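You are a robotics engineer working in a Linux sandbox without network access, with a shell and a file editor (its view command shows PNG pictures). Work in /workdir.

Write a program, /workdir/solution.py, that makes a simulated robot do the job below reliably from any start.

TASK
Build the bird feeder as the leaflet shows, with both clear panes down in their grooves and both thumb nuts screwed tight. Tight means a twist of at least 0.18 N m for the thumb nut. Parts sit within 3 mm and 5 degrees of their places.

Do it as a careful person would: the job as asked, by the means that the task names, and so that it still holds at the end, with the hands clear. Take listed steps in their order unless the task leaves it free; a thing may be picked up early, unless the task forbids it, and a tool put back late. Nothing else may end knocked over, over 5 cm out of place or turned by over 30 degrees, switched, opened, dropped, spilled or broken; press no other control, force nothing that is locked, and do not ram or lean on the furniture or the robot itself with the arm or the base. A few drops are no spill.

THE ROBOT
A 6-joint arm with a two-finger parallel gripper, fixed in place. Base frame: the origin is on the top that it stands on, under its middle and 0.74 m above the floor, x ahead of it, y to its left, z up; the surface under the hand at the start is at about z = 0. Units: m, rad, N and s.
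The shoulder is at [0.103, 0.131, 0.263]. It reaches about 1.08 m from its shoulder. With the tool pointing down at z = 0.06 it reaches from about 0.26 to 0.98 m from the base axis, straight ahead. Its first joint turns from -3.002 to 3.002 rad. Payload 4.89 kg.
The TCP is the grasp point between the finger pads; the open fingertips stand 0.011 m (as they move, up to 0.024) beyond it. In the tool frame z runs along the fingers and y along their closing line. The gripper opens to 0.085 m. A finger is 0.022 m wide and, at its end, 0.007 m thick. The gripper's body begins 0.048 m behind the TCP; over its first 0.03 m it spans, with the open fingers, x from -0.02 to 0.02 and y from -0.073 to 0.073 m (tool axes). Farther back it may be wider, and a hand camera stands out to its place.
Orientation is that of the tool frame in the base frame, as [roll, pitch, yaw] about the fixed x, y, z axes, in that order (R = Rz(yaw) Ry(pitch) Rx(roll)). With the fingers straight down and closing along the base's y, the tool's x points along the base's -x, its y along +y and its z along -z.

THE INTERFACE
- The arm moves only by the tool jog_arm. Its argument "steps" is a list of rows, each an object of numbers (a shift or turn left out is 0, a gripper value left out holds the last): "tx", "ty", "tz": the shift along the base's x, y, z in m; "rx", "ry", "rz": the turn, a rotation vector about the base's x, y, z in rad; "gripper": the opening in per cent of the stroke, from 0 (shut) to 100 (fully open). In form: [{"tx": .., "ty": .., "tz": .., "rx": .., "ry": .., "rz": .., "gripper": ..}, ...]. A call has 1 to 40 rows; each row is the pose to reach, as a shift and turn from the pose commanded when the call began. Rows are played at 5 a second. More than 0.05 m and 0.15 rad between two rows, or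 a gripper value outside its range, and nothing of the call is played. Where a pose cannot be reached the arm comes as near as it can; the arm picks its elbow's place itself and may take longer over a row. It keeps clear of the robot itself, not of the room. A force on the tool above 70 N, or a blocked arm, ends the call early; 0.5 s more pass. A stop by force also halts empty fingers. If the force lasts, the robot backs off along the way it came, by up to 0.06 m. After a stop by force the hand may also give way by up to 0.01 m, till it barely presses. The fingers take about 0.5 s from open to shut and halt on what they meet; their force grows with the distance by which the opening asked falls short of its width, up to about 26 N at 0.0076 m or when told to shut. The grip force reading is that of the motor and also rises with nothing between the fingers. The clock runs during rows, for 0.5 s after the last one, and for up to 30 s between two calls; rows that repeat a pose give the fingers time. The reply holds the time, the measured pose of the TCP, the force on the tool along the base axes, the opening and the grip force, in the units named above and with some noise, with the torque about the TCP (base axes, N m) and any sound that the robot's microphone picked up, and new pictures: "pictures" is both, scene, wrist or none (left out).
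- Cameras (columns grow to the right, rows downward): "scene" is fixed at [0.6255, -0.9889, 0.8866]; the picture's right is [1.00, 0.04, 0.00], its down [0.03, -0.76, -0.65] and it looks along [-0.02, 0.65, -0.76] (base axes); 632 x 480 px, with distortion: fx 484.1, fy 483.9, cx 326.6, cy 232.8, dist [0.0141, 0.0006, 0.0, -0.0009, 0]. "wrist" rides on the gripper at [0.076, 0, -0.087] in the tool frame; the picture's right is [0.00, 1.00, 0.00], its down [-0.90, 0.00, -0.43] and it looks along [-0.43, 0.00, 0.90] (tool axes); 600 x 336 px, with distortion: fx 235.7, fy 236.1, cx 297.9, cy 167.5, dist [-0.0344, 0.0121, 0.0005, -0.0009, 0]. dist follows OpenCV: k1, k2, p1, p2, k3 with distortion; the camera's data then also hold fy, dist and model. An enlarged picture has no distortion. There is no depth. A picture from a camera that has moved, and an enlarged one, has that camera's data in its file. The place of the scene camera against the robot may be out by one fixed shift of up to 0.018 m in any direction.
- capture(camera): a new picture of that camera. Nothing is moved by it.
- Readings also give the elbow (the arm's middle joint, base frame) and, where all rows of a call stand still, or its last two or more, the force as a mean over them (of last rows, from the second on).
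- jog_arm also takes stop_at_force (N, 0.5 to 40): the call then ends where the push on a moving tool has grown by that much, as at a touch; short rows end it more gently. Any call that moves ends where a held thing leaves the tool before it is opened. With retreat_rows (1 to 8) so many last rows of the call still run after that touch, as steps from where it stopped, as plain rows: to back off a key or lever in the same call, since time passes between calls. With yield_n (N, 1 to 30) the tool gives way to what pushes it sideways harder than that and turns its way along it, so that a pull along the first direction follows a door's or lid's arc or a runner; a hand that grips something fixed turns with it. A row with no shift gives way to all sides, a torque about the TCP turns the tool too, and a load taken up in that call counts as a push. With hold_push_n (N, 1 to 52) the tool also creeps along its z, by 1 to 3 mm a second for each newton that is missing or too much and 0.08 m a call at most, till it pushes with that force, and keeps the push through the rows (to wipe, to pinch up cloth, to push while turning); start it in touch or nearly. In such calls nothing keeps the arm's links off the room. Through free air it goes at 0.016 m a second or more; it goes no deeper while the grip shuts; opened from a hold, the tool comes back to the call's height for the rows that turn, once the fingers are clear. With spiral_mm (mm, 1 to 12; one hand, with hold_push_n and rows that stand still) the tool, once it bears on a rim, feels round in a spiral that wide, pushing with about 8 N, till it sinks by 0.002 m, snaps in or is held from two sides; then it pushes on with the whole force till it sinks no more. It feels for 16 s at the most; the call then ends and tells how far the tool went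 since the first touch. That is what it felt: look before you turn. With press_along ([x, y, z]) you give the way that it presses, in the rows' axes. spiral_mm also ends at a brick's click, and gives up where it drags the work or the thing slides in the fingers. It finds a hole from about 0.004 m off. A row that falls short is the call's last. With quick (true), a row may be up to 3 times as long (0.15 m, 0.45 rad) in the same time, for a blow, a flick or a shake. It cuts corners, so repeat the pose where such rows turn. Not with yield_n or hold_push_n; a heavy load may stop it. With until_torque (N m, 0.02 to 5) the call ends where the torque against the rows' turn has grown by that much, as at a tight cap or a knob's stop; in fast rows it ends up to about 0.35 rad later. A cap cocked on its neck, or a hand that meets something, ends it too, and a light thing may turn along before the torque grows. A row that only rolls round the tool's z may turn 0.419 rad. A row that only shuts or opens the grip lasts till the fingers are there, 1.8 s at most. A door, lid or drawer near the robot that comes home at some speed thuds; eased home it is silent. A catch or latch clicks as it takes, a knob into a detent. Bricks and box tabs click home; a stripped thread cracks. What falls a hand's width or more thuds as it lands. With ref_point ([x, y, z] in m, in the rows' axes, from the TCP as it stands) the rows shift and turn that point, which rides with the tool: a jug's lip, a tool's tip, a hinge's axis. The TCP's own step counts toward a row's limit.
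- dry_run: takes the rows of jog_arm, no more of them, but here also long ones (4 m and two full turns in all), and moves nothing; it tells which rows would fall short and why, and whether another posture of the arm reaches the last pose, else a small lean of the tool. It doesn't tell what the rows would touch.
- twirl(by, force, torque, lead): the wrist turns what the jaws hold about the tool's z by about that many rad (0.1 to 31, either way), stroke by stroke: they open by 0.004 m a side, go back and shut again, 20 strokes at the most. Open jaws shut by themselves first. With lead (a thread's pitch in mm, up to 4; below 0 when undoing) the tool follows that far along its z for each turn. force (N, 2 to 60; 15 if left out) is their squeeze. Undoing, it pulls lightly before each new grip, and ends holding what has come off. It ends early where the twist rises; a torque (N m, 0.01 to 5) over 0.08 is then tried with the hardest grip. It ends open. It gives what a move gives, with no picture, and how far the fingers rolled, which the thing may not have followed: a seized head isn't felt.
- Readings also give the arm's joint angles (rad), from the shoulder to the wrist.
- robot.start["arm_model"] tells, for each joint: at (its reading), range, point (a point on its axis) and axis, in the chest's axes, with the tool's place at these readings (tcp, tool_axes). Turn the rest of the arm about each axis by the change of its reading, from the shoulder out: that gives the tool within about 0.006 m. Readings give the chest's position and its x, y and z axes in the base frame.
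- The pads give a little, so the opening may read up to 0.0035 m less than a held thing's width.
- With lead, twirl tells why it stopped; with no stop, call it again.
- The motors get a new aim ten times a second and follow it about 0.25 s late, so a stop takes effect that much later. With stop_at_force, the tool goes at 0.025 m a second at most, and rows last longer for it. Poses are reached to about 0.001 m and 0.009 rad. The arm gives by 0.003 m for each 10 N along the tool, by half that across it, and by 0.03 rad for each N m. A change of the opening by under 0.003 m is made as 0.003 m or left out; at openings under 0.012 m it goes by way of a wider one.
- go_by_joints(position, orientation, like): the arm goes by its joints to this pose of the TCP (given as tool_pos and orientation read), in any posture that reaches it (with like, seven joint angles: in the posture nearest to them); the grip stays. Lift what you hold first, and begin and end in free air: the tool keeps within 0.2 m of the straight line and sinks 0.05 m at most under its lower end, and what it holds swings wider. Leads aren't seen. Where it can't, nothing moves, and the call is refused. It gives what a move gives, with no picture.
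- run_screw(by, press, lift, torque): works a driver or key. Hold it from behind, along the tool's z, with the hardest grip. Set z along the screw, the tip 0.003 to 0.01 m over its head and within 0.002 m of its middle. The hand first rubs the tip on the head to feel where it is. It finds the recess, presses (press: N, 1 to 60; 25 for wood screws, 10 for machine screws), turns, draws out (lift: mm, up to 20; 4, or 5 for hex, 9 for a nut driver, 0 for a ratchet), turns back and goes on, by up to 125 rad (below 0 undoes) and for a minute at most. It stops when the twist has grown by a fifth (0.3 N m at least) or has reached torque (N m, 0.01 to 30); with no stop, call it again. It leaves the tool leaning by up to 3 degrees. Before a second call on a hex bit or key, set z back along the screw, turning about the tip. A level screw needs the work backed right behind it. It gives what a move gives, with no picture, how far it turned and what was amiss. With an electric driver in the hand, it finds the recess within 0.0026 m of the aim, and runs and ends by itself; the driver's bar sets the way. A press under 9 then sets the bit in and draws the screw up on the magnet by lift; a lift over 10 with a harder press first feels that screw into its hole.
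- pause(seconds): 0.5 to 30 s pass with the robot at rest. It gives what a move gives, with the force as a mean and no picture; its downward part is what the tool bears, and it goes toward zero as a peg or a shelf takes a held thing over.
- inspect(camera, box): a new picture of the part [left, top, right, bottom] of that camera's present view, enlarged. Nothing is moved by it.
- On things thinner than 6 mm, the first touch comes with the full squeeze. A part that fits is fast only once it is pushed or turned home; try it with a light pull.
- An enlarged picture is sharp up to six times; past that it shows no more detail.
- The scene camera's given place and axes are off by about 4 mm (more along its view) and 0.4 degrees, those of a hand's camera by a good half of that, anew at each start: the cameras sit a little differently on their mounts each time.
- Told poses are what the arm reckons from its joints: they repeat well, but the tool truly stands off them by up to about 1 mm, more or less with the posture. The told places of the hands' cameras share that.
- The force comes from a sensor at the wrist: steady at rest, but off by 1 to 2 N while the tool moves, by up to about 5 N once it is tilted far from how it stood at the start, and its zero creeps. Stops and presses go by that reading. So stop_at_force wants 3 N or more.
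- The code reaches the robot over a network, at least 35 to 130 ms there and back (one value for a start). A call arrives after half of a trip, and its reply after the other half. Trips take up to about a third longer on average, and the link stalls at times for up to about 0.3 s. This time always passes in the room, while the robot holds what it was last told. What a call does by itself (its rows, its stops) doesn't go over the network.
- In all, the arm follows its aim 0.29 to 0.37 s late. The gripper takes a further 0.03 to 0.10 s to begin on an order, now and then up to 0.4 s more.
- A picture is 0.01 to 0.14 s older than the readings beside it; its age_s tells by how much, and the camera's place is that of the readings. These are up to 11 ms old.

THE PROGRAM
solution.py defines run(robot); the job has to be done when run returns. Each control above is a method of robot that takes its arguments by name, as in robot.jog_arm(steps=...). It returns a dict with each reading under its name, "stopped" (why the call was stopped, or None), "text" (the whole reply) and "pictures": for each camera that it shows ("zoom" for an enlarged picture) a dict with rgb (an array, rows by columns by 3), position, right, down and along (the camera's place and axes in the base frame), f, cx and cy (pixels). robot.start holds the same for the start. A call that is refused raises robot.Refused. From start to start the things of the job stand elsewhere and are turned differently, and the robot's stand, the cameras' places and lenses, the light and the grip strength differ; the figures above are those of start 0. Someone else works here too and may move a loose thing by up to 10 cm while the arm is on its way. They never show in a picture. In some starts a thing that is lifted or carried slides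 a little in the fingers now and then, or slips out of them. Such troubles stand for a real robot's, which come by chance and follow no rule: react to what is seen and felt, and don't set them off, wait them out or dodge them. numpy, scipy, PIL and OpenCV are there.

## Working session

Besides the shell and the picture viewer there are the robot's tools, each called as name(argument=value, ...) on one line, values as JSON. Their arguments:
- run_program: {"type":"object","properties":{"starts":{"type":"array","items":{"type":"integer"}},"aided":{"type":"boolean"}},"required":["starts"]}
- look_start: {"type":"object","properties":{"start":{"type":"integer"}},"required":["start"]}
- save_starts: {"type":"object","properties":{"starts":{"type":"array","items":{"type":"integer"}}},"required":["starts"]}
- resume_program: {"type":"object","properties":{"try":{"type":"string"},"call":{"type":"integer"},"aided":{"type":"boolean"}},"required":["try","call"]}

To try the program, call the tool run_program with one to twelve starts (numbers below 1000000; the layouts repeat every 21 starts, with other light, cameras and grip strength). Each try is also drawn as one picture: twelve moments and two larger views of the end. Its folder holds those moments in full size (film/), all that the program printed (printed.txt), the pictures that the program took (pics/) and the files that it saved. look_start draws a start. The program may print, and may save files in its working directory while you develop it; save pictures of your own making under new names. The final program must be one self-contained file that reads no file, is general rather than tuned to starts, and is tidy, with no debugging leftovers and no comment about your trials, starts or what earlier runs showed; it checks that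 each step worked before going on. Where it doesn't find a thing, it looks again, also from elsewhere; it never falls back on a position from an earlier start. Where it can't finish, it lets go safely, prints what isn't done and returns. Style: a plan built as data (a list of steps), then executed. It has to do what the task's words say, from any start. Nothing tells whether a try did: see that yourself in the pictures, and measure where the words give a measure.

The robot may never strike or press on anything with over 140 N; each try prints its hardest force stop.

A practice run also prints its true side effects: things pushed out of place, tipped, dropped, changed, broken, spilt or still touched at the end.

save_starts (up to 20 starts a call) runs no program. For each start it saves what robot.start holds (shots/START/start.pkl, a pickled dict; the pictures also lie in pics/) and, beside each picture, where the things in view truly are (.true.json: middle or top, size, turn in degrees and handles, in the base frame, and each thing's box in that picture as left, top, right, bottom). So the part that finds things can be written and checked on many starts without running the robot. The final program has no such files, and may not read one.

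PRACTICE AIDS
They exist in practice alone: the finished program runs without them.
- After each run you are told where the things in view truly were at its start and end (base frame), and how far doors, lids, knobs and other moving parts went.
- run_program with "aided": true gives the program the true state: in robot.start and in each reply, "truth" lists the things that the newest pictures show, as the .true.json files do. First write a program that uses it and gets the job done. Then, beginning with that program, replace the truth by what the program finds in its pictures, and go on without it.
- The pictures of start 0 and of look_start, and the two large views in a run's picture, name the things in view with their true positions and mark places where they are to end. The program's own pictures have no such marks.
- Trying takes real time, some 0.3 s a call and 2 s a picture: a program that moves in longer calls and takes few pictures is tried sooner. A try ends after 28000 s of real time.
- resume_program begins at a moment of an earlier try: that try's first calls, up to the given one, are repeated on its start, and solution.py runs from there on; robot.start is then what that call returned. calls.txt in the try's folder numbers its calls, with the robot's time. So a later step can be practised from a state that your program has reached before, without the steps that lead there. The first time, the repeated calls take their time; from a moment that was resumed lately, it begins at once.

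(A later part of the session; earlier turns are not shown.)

```bash
cd /workdir; cat src/50_bench.py src/55_plan.py src/60_routes.py src/65_grips.py
```

```text
# ---------------------------------------------------------------- what stands where

@dataclass(eq=False)
class Thing:
    kind: Kind
    local: np.ndarray           # its pose on its carrier
    carrier: "Thing" = None     # the holder or the feeder floor that it moves with; None on the table

    @property
    def T(self):
        return self.carrier.T @ self.local if self.carrier else self.local

    @property
    def place(self):
        return apply(self.T, self.kind.shape.middle)

    @property
    def skin(self):
        return apply(self.T, self.kind.shape.skin)

    @property
    def solids(self):
        return self.kind.shape.solids_at(self.T)

    def put(self, T, carrier=None):
        self.local, self.carrier = inverse(carrier.T) @ T if carrier else T, carrier


def turns_of(kind, T):
    """The kind's like turns; those of a round part at T start where its y is level."""
    return kind.likes if kind.turns else flat(yaw=math.atan2(T[2, 1], T[2, 0])) @ kind.likes


def filled(kind):
    """The shape of a kind together with what it holds."""
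    shape = Shape((kind.holds[0][0] if kind.holds else kind).shape.colour).add(kind.shape, np.eye(4))
    for part, T in kind.holds:
        shape.add(part.shape, T)
    return shape


class Bench:
    """All that has been found on the table."""

    def __init__(self):
        self.pedestal = Thing(PEDESTAL, np.eye(4))
        self.things = [self.pedestal]
        self.lost = []          # parts that are not where they were last seen
        self.table = None       # outward normal and offset of each side of the stretch that is known to be table
        self.walls = []         # those of its sides along which a wall may stand

    def add(self, kind, T):
        thing = Thing(kind, T)
        self.things += [thing] + [Thing(part, local, thing) for part, local in kind.holds]
        return thing

    def lose(self, part):
        part.put(part.T)
        self.things = self.but([part])
        self.lost += [part] * (part not in self.lost)

    def regain(self, part, T):
        """Puts a lost part back: in a holder's free place, squarely on the table, or just as it was seen."""
        kind, middle = part.kind, pose(apply(T, part.kind.shape.middle))
        nests = [holder for holder, U in self.vacancies(kind) if math.dist(apply(holder.T @ U, kind.shape.middle),
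                                                                           middle[:3, 3]) < 8 * MM]
        for rest, like in product(kind.rests, turns_of(kind, T)):
            up = (T @ like)[:3, :3] @ rest[2, :3]
            U = middle @ pose(turn=rot(np.cross(up, UP))) @ inverse(middle) @ T @ like
            if up[2] > math.cos(5 * DEG) and abs(U[2, 3] - rest[2, 3]) < 2 * MM:
                T = at_height(U, rest[2, 3])
                break
        part.put(T, next(iter(nests), None))
        self.lost.remove(part)
        self.things.append(part)

    def all(self, kind):
        return [thing for thing in self.things if thing.kind is kind]

    def load(self, carrier):
        return [thing for thing in self.things if thing.carrier is carrier]

    def but(self, without):
        return [thing for thing in self.things if thing not in without]

    def solids(self, without=()):
        return np.concatenate([thing.solids for thing in self.but(without)])

    def group(self, thing):
        """A thing on the table together with what it carries, and their joint shape."""
        things = [thing] + self.load(thing)
        shape = Shape((things[-1] if thing.kind.holds else thing).kind.shape.colour)
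        for member in things:
            shape.add(member.kind.shape, inverse(thing.T) @ member.T)
        if shape.colour == "glass":
            shape.colour = thing.kind.shape.colour
        return things, shape

    def vacancies(self, kind):
        """The holders and their free places for that kind of part."""
        return [(holder, T) for holder in self.things for part, T in holder.kind.holds if part is kind
                and all(math.dist(apply(holder.T @ T, kind.shape.middle)[:2], other.place[:2]) > 15 * MM
                        for other in self.load(holder))]

    def chart_table(self):
        """The table is a rectangle under all things. The leaflet stands about square to it, its back to the wall."""
        yaws = [yaw_of(leaflet.T) + (side + doubt) * DEG
                for leaflet in self.all(LEAFLET) for side in (90, 180, 270, 0) for doubt in (-9, 0, 9)]
        normals = np.array([heading(yaw) for yaw in yaws or np.arange(36) * 10 * DEG])
        points = np.vstack([thing.skin for thing in self.things[1:]])
        self.table = np.column_stack([normals, np.max(points @ normals.T, 0)])
        self.walls = self.table[:3] + [0, 0, 0, 20 * MM] if yaws else []

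    def inland(self, points):
        """How far the points are within the stretch that is known to be table."""
        return np.min(self.table[:, 3] - points @ self.table[:, :3].T, -1)

    def vacant(self, shape, T, without=()):
        """Whether the shape at T keeps off the places of the things that stand on the table."""
        own = shape.footprint(T)
        others = [t.kind.shape.footprint(t.T) for t in self.things[1:] if not t.carrier and t not in without]
        return all(cv2.intersectConvexConvex(own, other)[0] < 0.2 * min(map(cv2.contourArea, (own, other)))
                   for other in others)

    def room(self, points, radii=0.0, without=(), far=0.03):
        """How far balls around the points keep from the walls and from everything on the table, up to `far`."""
        radii = np.broadcast_to(radii, len(points))
        far = min([far] + [wall[3] - np.max(points @ wall[:3] + radii) for wall in self.walls])
        low, high = points.min(0) - radii.max(), points.max(0) + radii.max()
        for thing in self.but(without):
            shape, T = thing.kind.shape, thing.T
            middle = apply(T, shape.middle)
            if math.dist(middle, np.clip(middle, low, high)) < shape.radius + far:
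                local = (points - T[:3, 3]) @ T[:3, :3]
                outside = np.maximum(shape.bounds[0] - local, local - shape.bounds[1]).max(1)
                near = outside - radii < far
                if near.any():
                    gaps = np.maximum(distances(local[near], shape.solids), outside[near])
                    far = min(far, np.min(gaps - radii[near]))
        return far

    def hand_room(self, T, gap, without=()):
        """The room around hand and arm; the fingertips may come closer to what lies under them."""
        stance = Posture(T)
        if not stance:
            return -1.0
        skin = hand_shape(round(gap / MM)).skin
        points = apply(T, skin) + np.outer(skin[:, 2] > 5 * MM, UP) * 5 * MM
        room = self.room(points, 0.0, without, min(points[:, 2].min(), 0.03))
        if room <= 0:
            return room
        centres, radii = stance.balls()
        return self.room(centres, radii, (self.pedestal, *without), min(room, np.min(centres[:, 2] - radii)))


# ---------------------------------------------------------------- the leaflet's steps

@dataclass(eq=False)
class Step:
    """A part and its place on the feeder floor, in mm and degrees."""
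    kind: Kind
    place: tuple            # x, y, z and turn
    entry: float            # height of the part where it first meets what guides it
    rolls: tuple = (0,)     # how it may be rolled about its length while it is set down
    thread: float = 0.0     # how much of the way down it is screwed

    @cached_property
    def seat(self):
        return flat(*np.multiply(self.place[:3], MM), self.place[3] * DEG) @ self.kind.rests[0]

    @property
    def settings(self):
        """The poses in which the part may be let go of."""
        half = self.kind.shape.bounds[1][1]
        return [shifted(self.seat @ pose(turn=rot((roll * DEG, 0, 0))),
                        UP * (self.thread * MM + half * abs(math.sin(roll * DEG)))) for roll in self.rolls]

    @property
    def travel(self):
        return (self.entry - self.place[2] - self.thread) * MM

    def holds(self, part, floor, above=0.0):
        """Whether the part is at this place, or so far above it at the most."""
        seat = part.kind.nearest(floor.T @ self.seat, part.T)
        off = part.skin - apply(seat, part.kind.shape.skin)
        return np.linalg.norm(off - UP * np.clip(off[:, 2].mean(), 0, above), axis=1).max() < 3.8 * MM


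def pair(kind, x, y, z, turn, entry, **more):
    return [Step(kind, (x, y, z, turn), entry, **more), Step(kind, (-x, -y, z, turn + 180), entry, **more)]


PLAN = [Step(WEDGE, (0, 0, 18, 0), 24, rolls=(7, -7)),      # upright, the hand's camera would meet a rod
        *pair(PERCH, 0, 85, 30, 0, 42),
        *pair(DISH, 128, -45, 6.2, 0, 18),
        *pair(PEG, 128, 45, 5, 0, 18),
        *pair(ROLL, 128, 45, 18, 0, 85),
        *pair(GABLE, 70, 0, 18, 90, 169),
        *pair(PANE, 0, 36, 30, 0, 115),
        Step(ROOF, (0, 0, 89.7, 0), 131),
        *pair(WASHER, 70, 0, 148, 0, 169),
        *pair(NUT, 70, 0, 156.8, 0, 169, thread=7.5)]
PITCH = 1.25                # of the rods, in mm
TWISTS = (0.25, 0.25, 0.25, 0.22, 0.2, 0.2)     # N m, call by call: over the 0.18 asked for, less if the fingers slip


# ---------------------------------------------------------------- ways for the hand

HOVER = 27 * MM             # room under a carried part, enough for it to slide in the fingers


def within_reach(T):
    """T, drawn in or pushed out just so far that the arm can stand there."""
    out = unit((T[:3, 3] - PIVOT) * [1, 1, 0])
    out *= 1 if Posture(T).spare <= 0 else -1
    return next((U for U in (shifted(T, out * far) for far in np.arange(0, 0.25, 0.005)) if Posture(U)), T)


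def sweep(A, B, step, bulge, timing):
    """Poses round the robot from A to B, with the last joint turning the way that is open to it.

    The way bows aside by `bulge`; the hand turns between the two shares of it that `timing` gives.
    """
    ends, leans = [], []
    for T in (A, B):
        stance, out = Posture(T), T[:3, 3] - PIVOT
        about = stance.swing - stance.roll
        facing = about + wrap(math.atan2(-T[0, 1], T[1, 1]) - about)
        ends.append(np.array([math.atan2(out[1], out[0]), math.hypot(*out[:2]), facing]))
        leans.append(pose(turn=rot(-UP * facing) @ T[:3, :3]))
    change, aside = ends[1] - ends[0], unit(np.cross(UP, B[:3, 3] - A[:3, 3]))
    length = math.hypot(change[0] * max(ends[0][1], ends[1][1]), change[1], math.pi * bulge)
    turning = max(abs(change[2]), apart(*leans)[1]) / (timing[1] - timing[0])
    for share in np.linspace(0, 1, int(max(length / step, turning / 0.12)) + 2):
        (angle, radius, _), turned = ends[0] + change * share, np.interp(share, timing, (0, 1))
        place = PIVOT * [1, 1, 0] + heading(angle) * radius + aside * bulge * math.sin(math.pi * share)
        yield flat(*place, ends[0][2] + change[2] * turned) @ between(*leans, turned)


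def routes(bench, A, B, gap, part=None, inhand=None, lowest=0.0):
    """Clear ways from A to B. A part is carried as low as may be, and over the table."""
    without, step = ((part,), 15 * MM) if part else ((), 35 * MM)
    relief = Relief(bench.but(without), 16 * MM if part else 28 * MM)
    load = apply(inhand, part.kind.shape.skin) if part else np.zeros((0, 3))
    body = np.vstack([hand_shape(round(gap / MM)).skin, load])

    def profile(bulge, timing, lowest):
        poses = list(sweep(A, B, step, bulge, timing))
        for _ in range(3):
            need = np.array([max(T[2, 3] + relief.sunk(apply(T, body)) + HOVER, lowest) for T in poses])
            need[[0, -1]] = np.maximum(need[[0, -1]], (A[2, 3], B[2, 3]))
            along = np.cumsum([math.dist(T[:2, 3], U[:2, 3]) for T, U in zip(poses[:1] + poses, poses)])
            heights = np.max(need - 1.5 * abs(along - along[:, None]), 1)
            poses = [within_reach(at_height(T, height)) for T, height in zip(poses, heights)]
        return [A, *poses, B]

    def cost(path):
        risks = [apply(T, load)[:, 2].min() + 0.04 + 2 * max(0.04 - bench.inland(apply(T, load).mean(0)), 0)
                 for T in path]
        return sum((a + b) * (apart(T, U)[0] + 0.03 * apart(T, U)[1])
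                   for a, b, T, U in zip(risks, risks[1:], path, path[1:]))

    def clear(path):
        poses = [T for U, V in zip(path, path[1:]) for T in straight(U, V, 0.03)]
        rolls = [Posture(T).roll for T in [A] + poses]
        tight = min(bench.hand_room(T, gap, without) for T in (A, B))
        return abs(np.diff(rolls)).max() < 1 and all(bench.hand_room(T, gap, without) > min(1 * MM, tight - 1 * MM)
                                                     and Posture(T) for T in poses)

    if part:
        styles = [(bulge, timing) for bulge in (0, 0.06, -0.06, 0.12, -0.12) for timing in ((0, 1), (0.35, 0.9))]
        yield from filter(clear, sorted((profile(*style, lowest) for style in styles), key=cost)[:5])
    for height, bulge in ((0, 0), (0, 0.08), (0, -0.08), (0.26, 0), (0.33, 0)):
        yield from filter(clear, [profile(bulge, (0, 1), max(lowest, height))])


# ---------------------------------------------------------------- grips

@dataclass(eq=False)
class Grip:
    tool: np.ndarray        # the tool in the part's frame
    pinch: Pinch
    cost: float = 0.0

    @property
    def width(self):
        return self.pinch.width * MM

    @property
    def graze(self):
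        """The least room for the fingertips; under a thin part they may touch."""
        return min(0.8, self.pinch.depth - 2.1) * MM


@cache
def grips(kind):
    """The hand at every angle about each of the kind's pinches, with the middle or a corner of the pads on it."""
    found = []
    for rank, pinch in enumerate(kind.pinches):
        shallow = min(pinch.depth, 3)
        bites = [(0, pinch.depth, 0), (0, (pinch.depth + shallow) / 2, 0.8)][:1 + (pinch.depth > 5)]
        bites += [(k * (11 - shallow * 5 / 3), shallow, 1.6) for k in (1, -1)]
        for axis in np.outer((1, -1) if kind.turns else (1,), unit(pinch.axis)):
            down = unit(np.cross(axis, (1, 0, 0)))
            for angle in np.arange(48) * 7.5 * DEG:
                H = pose(np.multiply(pinch.point, MM), rot(axis * angle) @ np.column_stack([np.cross(axis, down), axis, down]))
                found += [Grip(H @ pose((-x * MM, 0, depth * MM - tip_of(pinch.width * MM))), pinch,
                               cost + (rank > 0) * 1.5 + rank * 0.2) for x, depth, cost in bites]
    return found


@dataclass
class Berth:
    """Where a part is to be set down."""
    carrier: Thing          # None for the table
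    seats: list             # poses on the carrier, any of which will do
    travel: float = 0.0     # how far it sinks into what guides it

    @property
    def T(self):
        return self.carrier.T if self.carrier else np.eye(4)


@dataclass
class Stance:
    """The hand at a part."""
    cost: float
    index: int              # which of the part's like poses the grip is laid out in
    opening: float
    way: np.ndarray         # the direction from which the hand comes


@dataclass
class Transfer:
    """How a part is taken and set down."""
    grip: Grip
    turn: np.ndarray        # turns the part's frame into the one that the grip is laid out in
    pick: Stance
    berth: Berth
    seat: np.ndarray
    put: Stance

    @property
    def cost(self):
        return self.grip.cost + self.pick.cost + self.put.cost

    def take(self, part):
        return part.T @ self.turn @ self.grip.tool

    @property
    def hover(self):
        return shifted(self.berth.T @ self.seat @ self.grip.tool, UP * (self.berth.travel + HOVER))


def efforts(grip, frames, kind):
    """How awkwardly the hand would lean with the part at each of the frames; endless where it can't."""
    up = frames[:, 2] @ grip.tool
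    tilt, cant = np.arccos(np.clip(-up[:, 2], -1, 1)), np.arcsin(np.minimum(abs(up[:, 1]), 1))
    lowest = np.min(up[:, :3] @ fingertips(grip.width).T, 1) + up[:, 3]
    fine = (tilt < 72 * DEG) & (cant < (65 if kind.turns else 25) * DEG) & (lowest > grip.graze)
    return np.where(fine, tilt / (20 * DEG) + cant / (8 * DEG), np.inf)


def stance(bench, kind, grip, frames, without=(), slanting=False):
    """The best way for the hand to stand at a part that is at one of the frames, or None."""
    tools, effort, best = frames @ grip.tool, efforts(grip, frames, kind), None
    postures = {i: Posture(tools[i]) for i in np.flatnonzero(effort < np.inf)}
    for least, i in sorted((effort[i] + posture.strain(), i) for i, posture in postures.items() if posture)[:30]:
        if best and least > best.cost - 0.3:
            break
        T = tools[i]
        if bench.room(apply(T, fingertips(grip.width)), 0.0, without) < grip.graze:
            continue
        for narrow, play in enumerate((16 * MM, 9 * MM)):
            gap = min(grip.width + play, STROKE)
            near = bench.hand_room(T, gap, without)
            for slant, way in enumerate([UP] + [-T[:3, 2]] * slanting):
                room = near
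                for back in (0.015, 0.035, 0.06):
                    room = room > 2 * MM and min(room, bench.hand_room(shifted(T, way * back), gap, without))
                cost = least + 0.8 * max(6 - room / MM, 0) + narrow + slant
                if room > 2 * MM and (not best or cost < best.cost):
                    best = Stance(cost, i, gap, way)
                if room > 6 * MM:
                    break
            if room > 6 * MM:
                break
    return best


def transfers(bench, part, berth):
    """Ways to bring a part to the berth, the easiest first."""
    kind, ready = part.kind, []
    turns = turns_of(kind, part.T)
    seats = np.concatenate([seat @ turns_of(kind, seat) for seat in berth.seats])
    here, there = part.T @ turns, berth.T @ seats
    bounds = [(grip.cost + efforts(grip, here, kind).min(), grip) for grip in grips(kind)]
    bounds = [(bound + efforts(grip, there, kind).min(), grip) for bound, grip in bounds if bound < np.inf]
    for bound, grip in sorted((pair for pair in bounds if pair[0] < np.inf), key=lambda pair: pair[0]):
        ready.sort(key=lambda transfer: transfer.cost)
        while ready and ready[0].cost < bound + 1:
            yield ready.pop(0)
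        pick = stance(bench, kind, grip, here, slanting=not part.carrier)
        put = pick and stance(bench, kind, grip, there, (part,))
        if put:
            ready.append(Transfer(grip, turns[pick.index], pick, berth, seats[put.index], put))
    yield from sorted(ready, key=lambda transfer: transfer.cost)


def clearings(bench, part, most=3):
    """Free places on the table that are handy for the arm."""
    relief = Relief(bench.but([part]))
    places = square(relief.HALF * relief.CELL - 1e-9, relief.CELL)
    room = np.minimum(ndimage.distance_transform_edt(relief.heights == 0) * relief.CELL, bench.inland(places) + 15 * MM)
    worth = np.minimum(room, 0.1) - 0.15 * abs(np.linalg.norm((places - PIVOT)[..., :2], axis=-1) - 0.55)
    worth -= 0.04 * np.linalg.norm(places - part.place, axis=-1) + (room < 0.8 * part.kind.shape.radius + 12 * MM)
    for _ in range(most):
        best = np.unravel_index(worth.argmax(), worth.shape)
        if worth[best] > -0.5:
            yield places[best]
        worth -= np.linalg.norm(places - places[best], axis=-1) < 0.08


def stages(bench, part):
    """Berths where a part can be set down to be taken anew, those nearest to its usual lie first."""
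    kind, places = part.kind, list(clearings(bench, part))
    for rank, rest in enumerate(kind.rests):
        if rank < kind.propped:
            for holder, T in bench.vacancies(kind):
                yield Berth(holder, [T @ rest], 20 * MM)
            continue
        for place in places:
            yaws = np.arange(12 if kind.turns or abs(rest[2, 2]) < 0.9 else 1) * 30 * DEG
            seats = [flat(*place, yaw) @ rest for yaw in yaws]
            seats = [T for T in seats if bench.room(apply(T, kind.shape.skin), 0.0, (part,)) > 8 * MM]
            seats = [T for T in seats if math.dist(place[:2], part.place[:2]) > 0.04
                     or apart(kind.nearest(T, part.T), part.T)[1] > 50 * DEG]
            if seats:
                yield Berth(None, seats)
```

```bash
cd /workdir; cat src/67_shifts.py src/70_survey.py
```

```text
# ---------------------------------------------------------------- parts that no grip reaches

SKEW = 76 * MM              # between a gable's side and the slope across from it, near the top


def drags(bench, part):
    """Ways to slide a part to a roomier or handier place: the shut hand's pose on its top, and the shift."""
    relief, still = Relief(bench.but([part])), np.zeros(3)
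    taken = relief.heights > part.skin[:, 2].min() + 3 * MM
    room = (ndimage.distance_transform_edt(~taken) - ndimage.distance_transform_edt(taken)) * relief.CELL
    top = part.place * [1, 1, 0] + UP * Relief([part]).under(part.place)

    def spare(shift):
        return min(room[relief.cells(part.skin + shift)].min(), bench.inland(top + shift) + 20 * MM)

    def worth(shift):
        awkward = max(abs(math.hypot(*(top + shift - PIVOT)[:2]) - 0.58) - 0.22, 0)
        return min(spare(shift), 0.08) - awkward - 0.1 * np.linalg.norm(shift)

    shifts = [heading(angle * DEG) * far * MM for angle in range(0, 360, 15) for far in (15, 30, 50, 80, 120)]
    shifts = [shift for shift in shifts if worth(shift) > worth(still)
              and min(spare(shift * share) for share in np.linspace(0.1, 1, 10)) >= min(spare(still), 8 * MM)]
    for lean in (0, 15, -15, 30, -30, 45, -45, 60, -60):
        hands = [hand(still, facing * DEG, lean * DEG) for facing in range(0, 360, 20)]
        hands = [shifted(H, top - apply(H, (11 * MM * np.sign(lean), 0, tip_of(0)))) for H in hands]
        for H in sorted(filter(Posture, hands), key=lambda H: Posture(H).strain()):
            if all(bench.hand_room(shifted(H, -H[:3, 2] * back), 0.0, (part,)) > 3 * MM for back in (0, 0.03, 0.07)):
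                for shift in sorted(shifts, key=worth, reverse=True)[:20]:
                    steps = (shift / 3, shift / 1.5, shift, shift + UP * 0.04)
                    if all(bench.hand_room(shifted(H, step), 0.0, (part,)) > 3 * MM for step in steps):
                        yield H, shift
                        break


def tilts(bench, part):
    """Ways to tip a gable that lies flat up about its foot: the hand's poses, and the gable's last one.

    It is too wide for the fingers, except between one side and the slope across from it.
    """
    down = np.array([0, -np.sign(part.T[2, 1]), 0])
    hinge = part.T @ pose(down * 9 * MM)
    turns = [hinge @ pose(turn=rot(np.cross(down, UP) * angle * DEG)) @ inverse(hinge) for angle in range(0, 91, 5)]
    if abs(part.T[2, 1]) < 0.97 or bench.room(apply(turns[-1], part.skin) + UP * 5 * MM, 0.0, (part,)) < 2 * MM:
        return
    for lean, side, flip in product(np.array([30, 40, 20, 10]) * DEG, (1, -1), (1, -1)):
        footward = np.array([0.462 * side, 0, -0.887])
        along, upper = (down * math.cos(a) + footward * math.sin(a) for a in (lean, lean + math.pi / 2))
        corner = np.array([-16.4 * side, 0, 89.9]) * MM + down * min(7 - 22 * math.sin(lean), 0) * MM
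        tool = part.T @ pose(corner - 11 * MM * upper - tip_of(SKEW) * along,
                             np.column_stack([flip * upper, np.cross(along, flip * upper), along]))
        path = [shifted(tool, UP * 0.05), *(turn @ tool for turn in turns)]
        path.append(shifted(path[-1], -0.05 * (turns[-1] @ part.T)[:3, :3] @ footward))
        rolls = [Posture(T).roll for T in path]
        if abs(np.diff(rolls)).max() < 0.5 and all(bench.hand_room(T, STROKE, (part,)) > 1.5 * MM for T in path):
            yield path, turns[-1] @ part.T


# ---------------------------------------------------------------- getting to know the table

KIT = ((ROOF, 1), (STAND, 1), (PEG_BLOCK, 1), (PERCH_RACK, 1), (DISH, 2), (ROLL, 2), (WEDGE, 1), (NUT, 2), (WASHER, 2))
# Where the hand looks from, in the feeder floor's frame: x, y, the way it faces, and whether the floor is enlarged.
LOOKOUTS = ((0, -0.09, 90, True), (-0.2, -0.2, 90, False), (0.22, -0.2, 90, False), (-0.07, 0, 0, True),
            (0.2, 0.03, -90, False), (0, 0.06, -90, True), (-0.24, 0, -90, False))
MORE_LOOKOUTS = ((0.3, -0.15, 0), (0.3, 0.1, -30), (0, -0.22, -45), (-0.25, -0.15, -135), (-0.25, 0.12, 135))
HIGH, ALOFT = 0.3, 0.21
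FIXED = np.zeros(6)
LYING_FLAT = leeway(10, 10, 0.1, 0.02, 0.02, 3)
AS_SEEN = leeway(3, 3, 0.5, 0.1, 0.1, 2)
IN_HOLDER = leeway(4, 1, 0.3, 1.5, 0.8, 1)


class Scout:
    """Gets the hand about, and keeps the bench true to what the cameras show."""

    def __init__(self, robot):
        self.arm, self.bench = Arm(robot), Bench()
        self.hold = 0.0         # the opening at which the fingers shut on what they hold

    @property
    def floor(self):
        return self.bench.all(FLOOR)[0]

    @property
    def held(self):
        return next(iter(self.bench.load(self.arm)), None)

    def mind_grip(self):
        """Notices when the part has left the fingers, and takes it off the bench until it is found again."""
        part, arm = self.held, self.arm
        if part and (abs(arm.gap - self.hold) > min(4.5 * MM, self.hold / 2) or "left the tool" in (arm.stopped or "")):
            self.bench.lose(part)
            arm.grip(max(arm.gap, self.hold) + 9 * MM)
            raise Trouble(f"the {part.kind.name} left the fingers")

    def touch(self, *poses, **how):
        """Moves, and returns whether the hand got there unstopped."""
        arrived = self.arm.move(*poses, **how)
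        self.mind_grip()
        return arrived

    def go(self, *poses, **how):
        if not self.touch(*poses, **how):
            raise Trouble(f"the arm stopped: {self.arm.stopped}")

    def route(self, goal, opening=0.0, lowest=ALOFT):
        part, gap = self.held, max(self.arm.gap, opening)
        found = routes(self.bench, self.arm.aim, goal, gap, *((part, part.local) if part else (None, None, lowest)))
        return next(filter(self.arm.reaches, found), None)

    def travel(self, goal, opening=None, path=None):
        path = path or self.route(goal, opening or 0.0)
        if not path:
            raise Trouble("no clear way for the arm")
        self.go(*path[1:], opening=opening, step=17 * MM if self.held else 45 * MM)

    def stand(self, poses, lowest=ALOFT):
        """Brings the open hand to the first of the poses that it can get to."""
        for T in map(within_reach, poses):
            path = self.bench.hand_room(T, STROKE) > 20 * MM and self.route(T, STROKE, lowest)
            if path:
                self.travel(T, STROKE, path)
                return True
        return False

    def look_from(self, position, facing):
        """A wrist view from about that place, or None if the hand can't get there."""
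        if self.stand((hand(position, facing + turn * DEG) for turn in (0, 20, -20, 45, -45)), HIGH):
            return self.arm.look()
        return None

    def look_at(self, place, radius, lean=0.0, sides=(0, 120, -120)):
        """Wide and enlarged views of what is round a place, from several sides."""
        views, camera = [], self.arm.mounts["wrist"].told
        for side in sides:
            facings = math.atan2(*(place - PIVOT)[1::-1]) + (side + np.array([0, 25, -25, 45, -45])) * DEG
            poses = [shifted(H, place - apply(H @ camera, (0, 0, distance)))
                     for distance in (0.33, 0.42) for H in (hand((0, 0, 0), facing, lean) for facing in facings)]
            if self.stand(sorted(poses, key=lambda T: not Posture(T))):
                views += self.arm.look_twice(place + np.array([heading(k * math.pi / 4) for k in range(8)]) * radius)
        return views

    # The first look round

    def find_floor(self):
        """The feeder floor's rough pose, its x pointing away from the robot."""
        here = Posture(self.arm.T).swing
        for swing in (None, 0.7, -0.5, 0, 1.4, -1.2):
            if swing is not None:
                self.look_from(PIVOT * [1, 1, 0] + heading(here + swing) * 0.5 + UP * HIGH, here + swing + 0.3)
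            for camera in ("scene", "wrist"):
                view = self.arm.look(camera)
                fits = search(FLOOR.shape, 2, [view], PEDESTAL.shape.solids, view.on_level(view.size / 2, 0)[0], 0.6)
                if fits and fits[0].match > 0.45 and fits[0].colour > 0.8:
                    T = fits[0].T
                    return T if T[:3, 0] @ (T[:3, 3] - PIVOT) > 0 else T @ flat(yaw=math.pi)
        raise Trouble("the feeder floor is nowhere to be seen")

    def settle_wrist_camera(self, F, views, close):
        """Fits the wrist camera's seat so that the feeder floor shows in one place from all sides. Returns that."""
        mount, yaws = self.arm.mounts["wrist"], yaw_of(F) + np.arange(-2, 3) * DEG
        mount.twist = np.zeros(6)
        shown = [match_near(FLOOR.shape, yaws, [view], NO_SOLIDS, F[:3, 3], 16 * MM).T - F for view in close]
        effects = np.vstack([np.hstack([np.eye(2), -view.told[:2, :3]]) for view in close])
        shifts = np.linalg.lstsq(effects, np.concatenate([T[:2, 3] for T in shown]), rcond=0.05)[0]
        F, mount.twist[:3] = shifted(F, (*shifts[:2], 0)), shifts[2:]
        for reach in (6 * MM, 4 * MM, 2 * MM):
            F = levelled(fit(FLOOR.shape, F, views + close, LYING_FLAT, reach, mount=mount,
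                             play=leeway(3, 3, 3, 0.3, 0.3, 0.3)).T)
        return F

    def look_round(self, F):
        """Looks over the table from all sides of the feeder floor. Returns the views, or None if they disagree."""
        views, close = [], []
        for x, y, facing, enlarge in LOOKOUTS:
            view = self.look_from(apply(F, (x, y, HIGH)), yaw_of(F) + facing * DEG)
            if view and enlarge:
                if not close:
                    fits = search(FLOOR.shape, 2, [view], NO_SOLIDS, F[:3, 3], 0.15)
                    F = FLOOR.nearest(fits[0].T, F) if fits else F
                close.append(self.arm.look_closer(apply(F, FLOOR.shape.skin), view))
            views += [view] if view else []
        F = self.settle_wrist_camera(F, views, close) if close else F
        if len(close) < 2 or min(fit(FLOOR.shape, F, [view], AS_SEEN / 10, 1 * MM).match for view in close) < 0.6:
            return None
        self.bench.add(FLOOR, F)
        return views

    def find_leaflet(self, views, overviews):
        """The leaflet stands along a long side of the feeder floor. The overviews tell its columns apart."""
        F, shape, others, fits = self.floor.T, LEAFLET.shape, self.bench.solids(), []
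        for side, x in product((0, math.pi), (0, 0.16, -0.16)):
            near = match_near(shape, yaw_of(F) + side + np.arange(-30, 31, 5) * DEG, views, others,
                              apply(F @ flat(yaw=side), (x, 0.19, 0)), 0.11)
            for T in (near.T @ flat(column * 82 * MM) for column in (0, 1, -1)):
                far = fit(shape, T, overviews, AS_SEEN, 6 * MM, others)
                score = 0.2 * near.match + (far.match if far.count > 200 else near.match)
                fits += [Fit(T, score, far.count)] * self.bench.vacant(shape, T)
        best = max(fits, key=lambda found: found.match, default=None)
        if best and best.match > 0.42:
            self.bench.add(LEAFLET, best.T)

    def take_stock(self, views):
        """Adds what the views show of the kit, and returns whether that is all of it."""
        for kind, count in KIT:
            if len(self.bench.all(kind)) < count:
                shape, others = filled(kind), self.bench.solids()
                for found in search(shape, kind.turns, views, others, self.floor.place, 0.68, 3 + 3 * count):
                    if sure(found) and len(self.bench.all(kind)) < count and self.bench.vacant(shape, found.T):
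                        self.bench.add(kind, found.T)
        return all(len(self.bench.all(kind)) == count for kind, count in KIT)

    def look_farther(self):
        F = self.floor.T
        views = [self.look_from(apply(F, (x, y, HIGH)), yaw_of(F) + facing * DEG) for x, y, facing in MORE_LOOKOUTS]
        return [view for view in views if view]

    def settle_scene_camera(self, views):
        """Fits the scene camera's seat on all that the wrist camera has found, from the likeliest few starts."""
        mount, whole, seats = self.arm.mounts["scene"], Shape(), []
        for thing in self.bench.things[1:]:
            whole.add(thing.kind.shape, thing.T)
        mount.twist, shifts = np.zeros(6), square(30 * MM, 3 * MM)
        edges = likeness(FLOOR.shape, self.floor.T, views, self.bench.solids([self.floor]),
                         -shifts.reshape(-1, 3) @ mount.told[:3, :3].T)[0].reshape(shifts.shape[:2])
        peaks = edges == ndimage.maximum_filter(edges, 3)
        for shift in shifts[peaks][np.argsort(-edges[peaks])[:2]]:
            mount.twist = np.concatenate([shift, np.zeros(3)])
            for reach in (10 * MM, 5 * MM):
                found = fit(whole, np.eye(4), views, FIXED, reach, PEDESTAL.shape.solids, mount=mount,
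                            play=leeway(10, 10, 10, 0.5, 0.5, 0.5))
            seats.append((found.match, mount.twist))
        mount.twist = max(seats, key=lambda seat: seat[0])[1]

    def survey(self):
        self.go(within_reach(at_height(self.arm.aim, max(HIGH, self.arm.aim[2, 3]))))
        views = next(filter(None, (self.look_round(self.find_floor()) for _ in range(3))), None)
        if not views:
            raise Trouble("the views of the feeder floor don't agree")
        overviews = [self.arm.overview, self.arm.look("scene"), self.arm.look_closer(self.floor.skin)]
        self.settle_scene_camera(overviews)
        self.find_leaflet(views, overviews[:2])
        if not self.take_stock(views) or not self.bench.all(LEAFLET):
            views += self.look_farther()
            if not self.bench.all(LEAFLET):
                self.find_leaflet(views, [self.arm.look("scene")])
            self.take_stock(views)
        self.bench.chart_table()
        self.settle_scene_camera(overviews)

    # Keeping track

    def refit(self, thing, views):
        """Fits the feeder floor or a holder anew, and returns its pose as it shows from here."""
        shape, others = thing.kind.shape, self.bench.solids([thing])
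        found = fit(shape, thing.T, views, AS_SEEN, 4 * MM, others)
        if found.count > 60 and found.match < 0.6:
            things, whole = self.bench.group(thing)
            near = match_near(whole, yaw_of(thing.T) + np.arange(-10, 11, 2) * DEG, views[:1],
                              self.bench.solids(things), thing.T[:3, 3], 28 * MM)
            before = thing.T
            thing.put(near.T)
            again = fit(shape, near.T, views, AS_SEEN, 3 * MM, self.bench.solids([thing]))
            found = again if again.match > found.match + 0.15 and again.count > 60 else found
            thing.put(before)
        thing.put(levelled(found.T))
        return found.T

    def overlook(self, points, thing, T):
        """A list of the scene camera's enlarged view of the points, trued on a thing that shows at T."""
        view = self.arm.look_closer(points)
        view.mount = copy.copy(view.mount)
        things, shape = self.bench.group(thing)
        found = fit(shape, T, [view], FIXED, 3 * MM, self.bench.solids(things), mount=view.mount,
                    play=leeway(0, 0, 0, 0.1, 0.1, 0.02))
        return [view] if found.match > 0.4 else []

    def strayed(self, views):
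        """A thing that could be in the way and that the views no longer show in its place, or None."""
        for thing in self.bench.things[1:]:
            if not thing.carrier and thing.kind is not LEAFLET and thing.skin[:, 2].max() > 20 * MM:
                things, shape = self.bench.group(thing)
                others, paint = self.bench.solids(things), apply(thing.T, shape.paint[shape.colour])
                clear = [view for view in views if view.sees(paint, others).mean() > 0.7]
                if clear and likeness(shape, thing.T, clear, others, slack=3 * MM).sum() < 0.5:
                    return thing
        return None

    def sight(self, part):
        """Refits a part and its holder from here. Returns what turned out to be gone from its place, or None."""
        views, holder, T = self.arm.look_twice(part.skin), part.carrier, part.T
        shape, others = part.kind.shape, self.bench.solids([part])
        if holder:
            things, whole = self.bench.group(holder)
            found = max((match_near(whole, [yaw_of(holder.T)], views[:1], self.bench.solids(things), holder.T[:3, 3],
                                    radius) for radius in (0, 12 * MM)), key=lambda found: found.score)
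            if not sure(found):
                return holder
            holder.put(found.T)
            foot = flat(*part.place[:2], part.skin[:, 2].min(), yaw_of(holder.T))
            found = fit(shape, part.T, views, IN_HOLDER, 4 * MM, self.bench.solids([part]), foot)
        else:
            offsets = square(12 * MM, 2 * MM).reshape(-1, 3)
            shift = offsets[likeness(shape, T, views, others, offsets).sum(0).argmax()]
            found = fit(shape, shifted(T, shift), views, AS_SEEN, 4 * MM, others, pose(part.place + shift))
            found.colour = likeness(shape, found.T, views, others)[1, 0]
        if not (found.match > 0.35 if holder else sure(found)):
            return part
        part.put(found.T, holder)
        return self.strayed([views[0], self.arm.look("scene")])

    def find_holder(self, thing):
        """Searches for a holder, or the feeder floor, that is no longer where it was."""
        things, shape = self.bench.group(thing)
        place, views = thing.T[:3, 3], []
        for side, radius in ((0, 0.14), (100, 0.14), (-100, 0.3), (180, 0.7)):
            views += self.look_at(place + UP * 0.06, 0.2, sides=(side,))
            for found in search(shape, thing.kind.turns, views[::2], self.bench.solids(things), place, radius):
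                if sure(found) and self.bench.vacant(shape, found.T, things):
                    thing.put(thing.kind.nearest(found.T, thing.T))
                    return
        raise Trouble(f"the {thing.kind.name} is nowhere to be seen")

    def nests(self, kind):
        """For each place that would guide such a part, the poses in which it might stick there."""
        places = [(holder.T @ T, 20 * MM) for holder, T in self.bench.vacancies(kind)]
        places += [(self.floor.T @ step.seat, step.travel + step.thread * MM) for step in PLAN if step.kind is kind
                   and not any(step.holds(other, self.floor) for other in self.bench.all(kind))]
        yaws = np.arange(0, 360, 4) * DEG if kind is GABLE else [0.0]
        return [np.array([shifted(T @ flat(yaw=yaw), UP * rise) for yaw in yaws for rise in np.arange(0, travel, 2 * MM)])
                for T, travel in places]

    def make_out(self, kind, views, centre, radius):
        """The best fit of a part that lies anyhow around the centre."""
        tumble, others, shape = Tumble(kind, views, self.bench.things), self.bench.solids(), kind.shape

        def best_of(poses):
            fits = [fit(shape, T, views, ANYHOW, 4 * MM, others, pose(apply(T, shape.middle))) for T in poses]
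            for found in fits:
                found.colour = likeness(shape, found.T, views, others)[1, 0]
            return max(fits, key=lambda found: found.score * (found.count > 40))

        nested = [poses[tumble.scores(poses, 2 * MM).argmax()] for poses in self.nests(kind)]
        middle = best_of(nested + tumble.candidates(centre, radius)).T @ pose(shape.middle)
        return best_of(middle @ pose(turn=rot(turn)) @ pose(-shape.middle) for turn in math.pi * np.eye(4)[:, 1:])

    def find_part(self, part):
        """Searches for a part that has fallen or has been moved, first near where it was, then all over."""
        self.bench.lose(part)
        kind, centre, views = part.kind, part.place * [1, 1, 0] + UP * 0.02, []
        for radius, lean, sides in ((0.14, 0, (0, 120, -120)), (0.3, 30, (180, 60, -60)), (0.7, 0, ())):
            views += self.look_at(centre, min(radius, 0.2), lean * DEG, sides) if sides else self.look_farther()
            found = self.make_out(kind, views + [self.arm.look("scene")], centre, radius)
            place = apply(found.T, kind.shape.middle)
            if found.match > 0.3 and (math.dist(place, centre) > 0.09 or not sure(found)):
                close = self.look_at(place, kind.shape.radius + 0.03, lean * DEG, (30, 150, -90))
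                found = self.make_out(kind, close, place, 0.04) if close else found
            if sure(found):
                self.bench.regain(part, found.T)
                return
        raise Trouble(f"the {kind.name} is nowhere to be seen")

    def find_again(self, thing):
        (self.find_part if thing.kind.pinches else self.find_holder)(thing)
```

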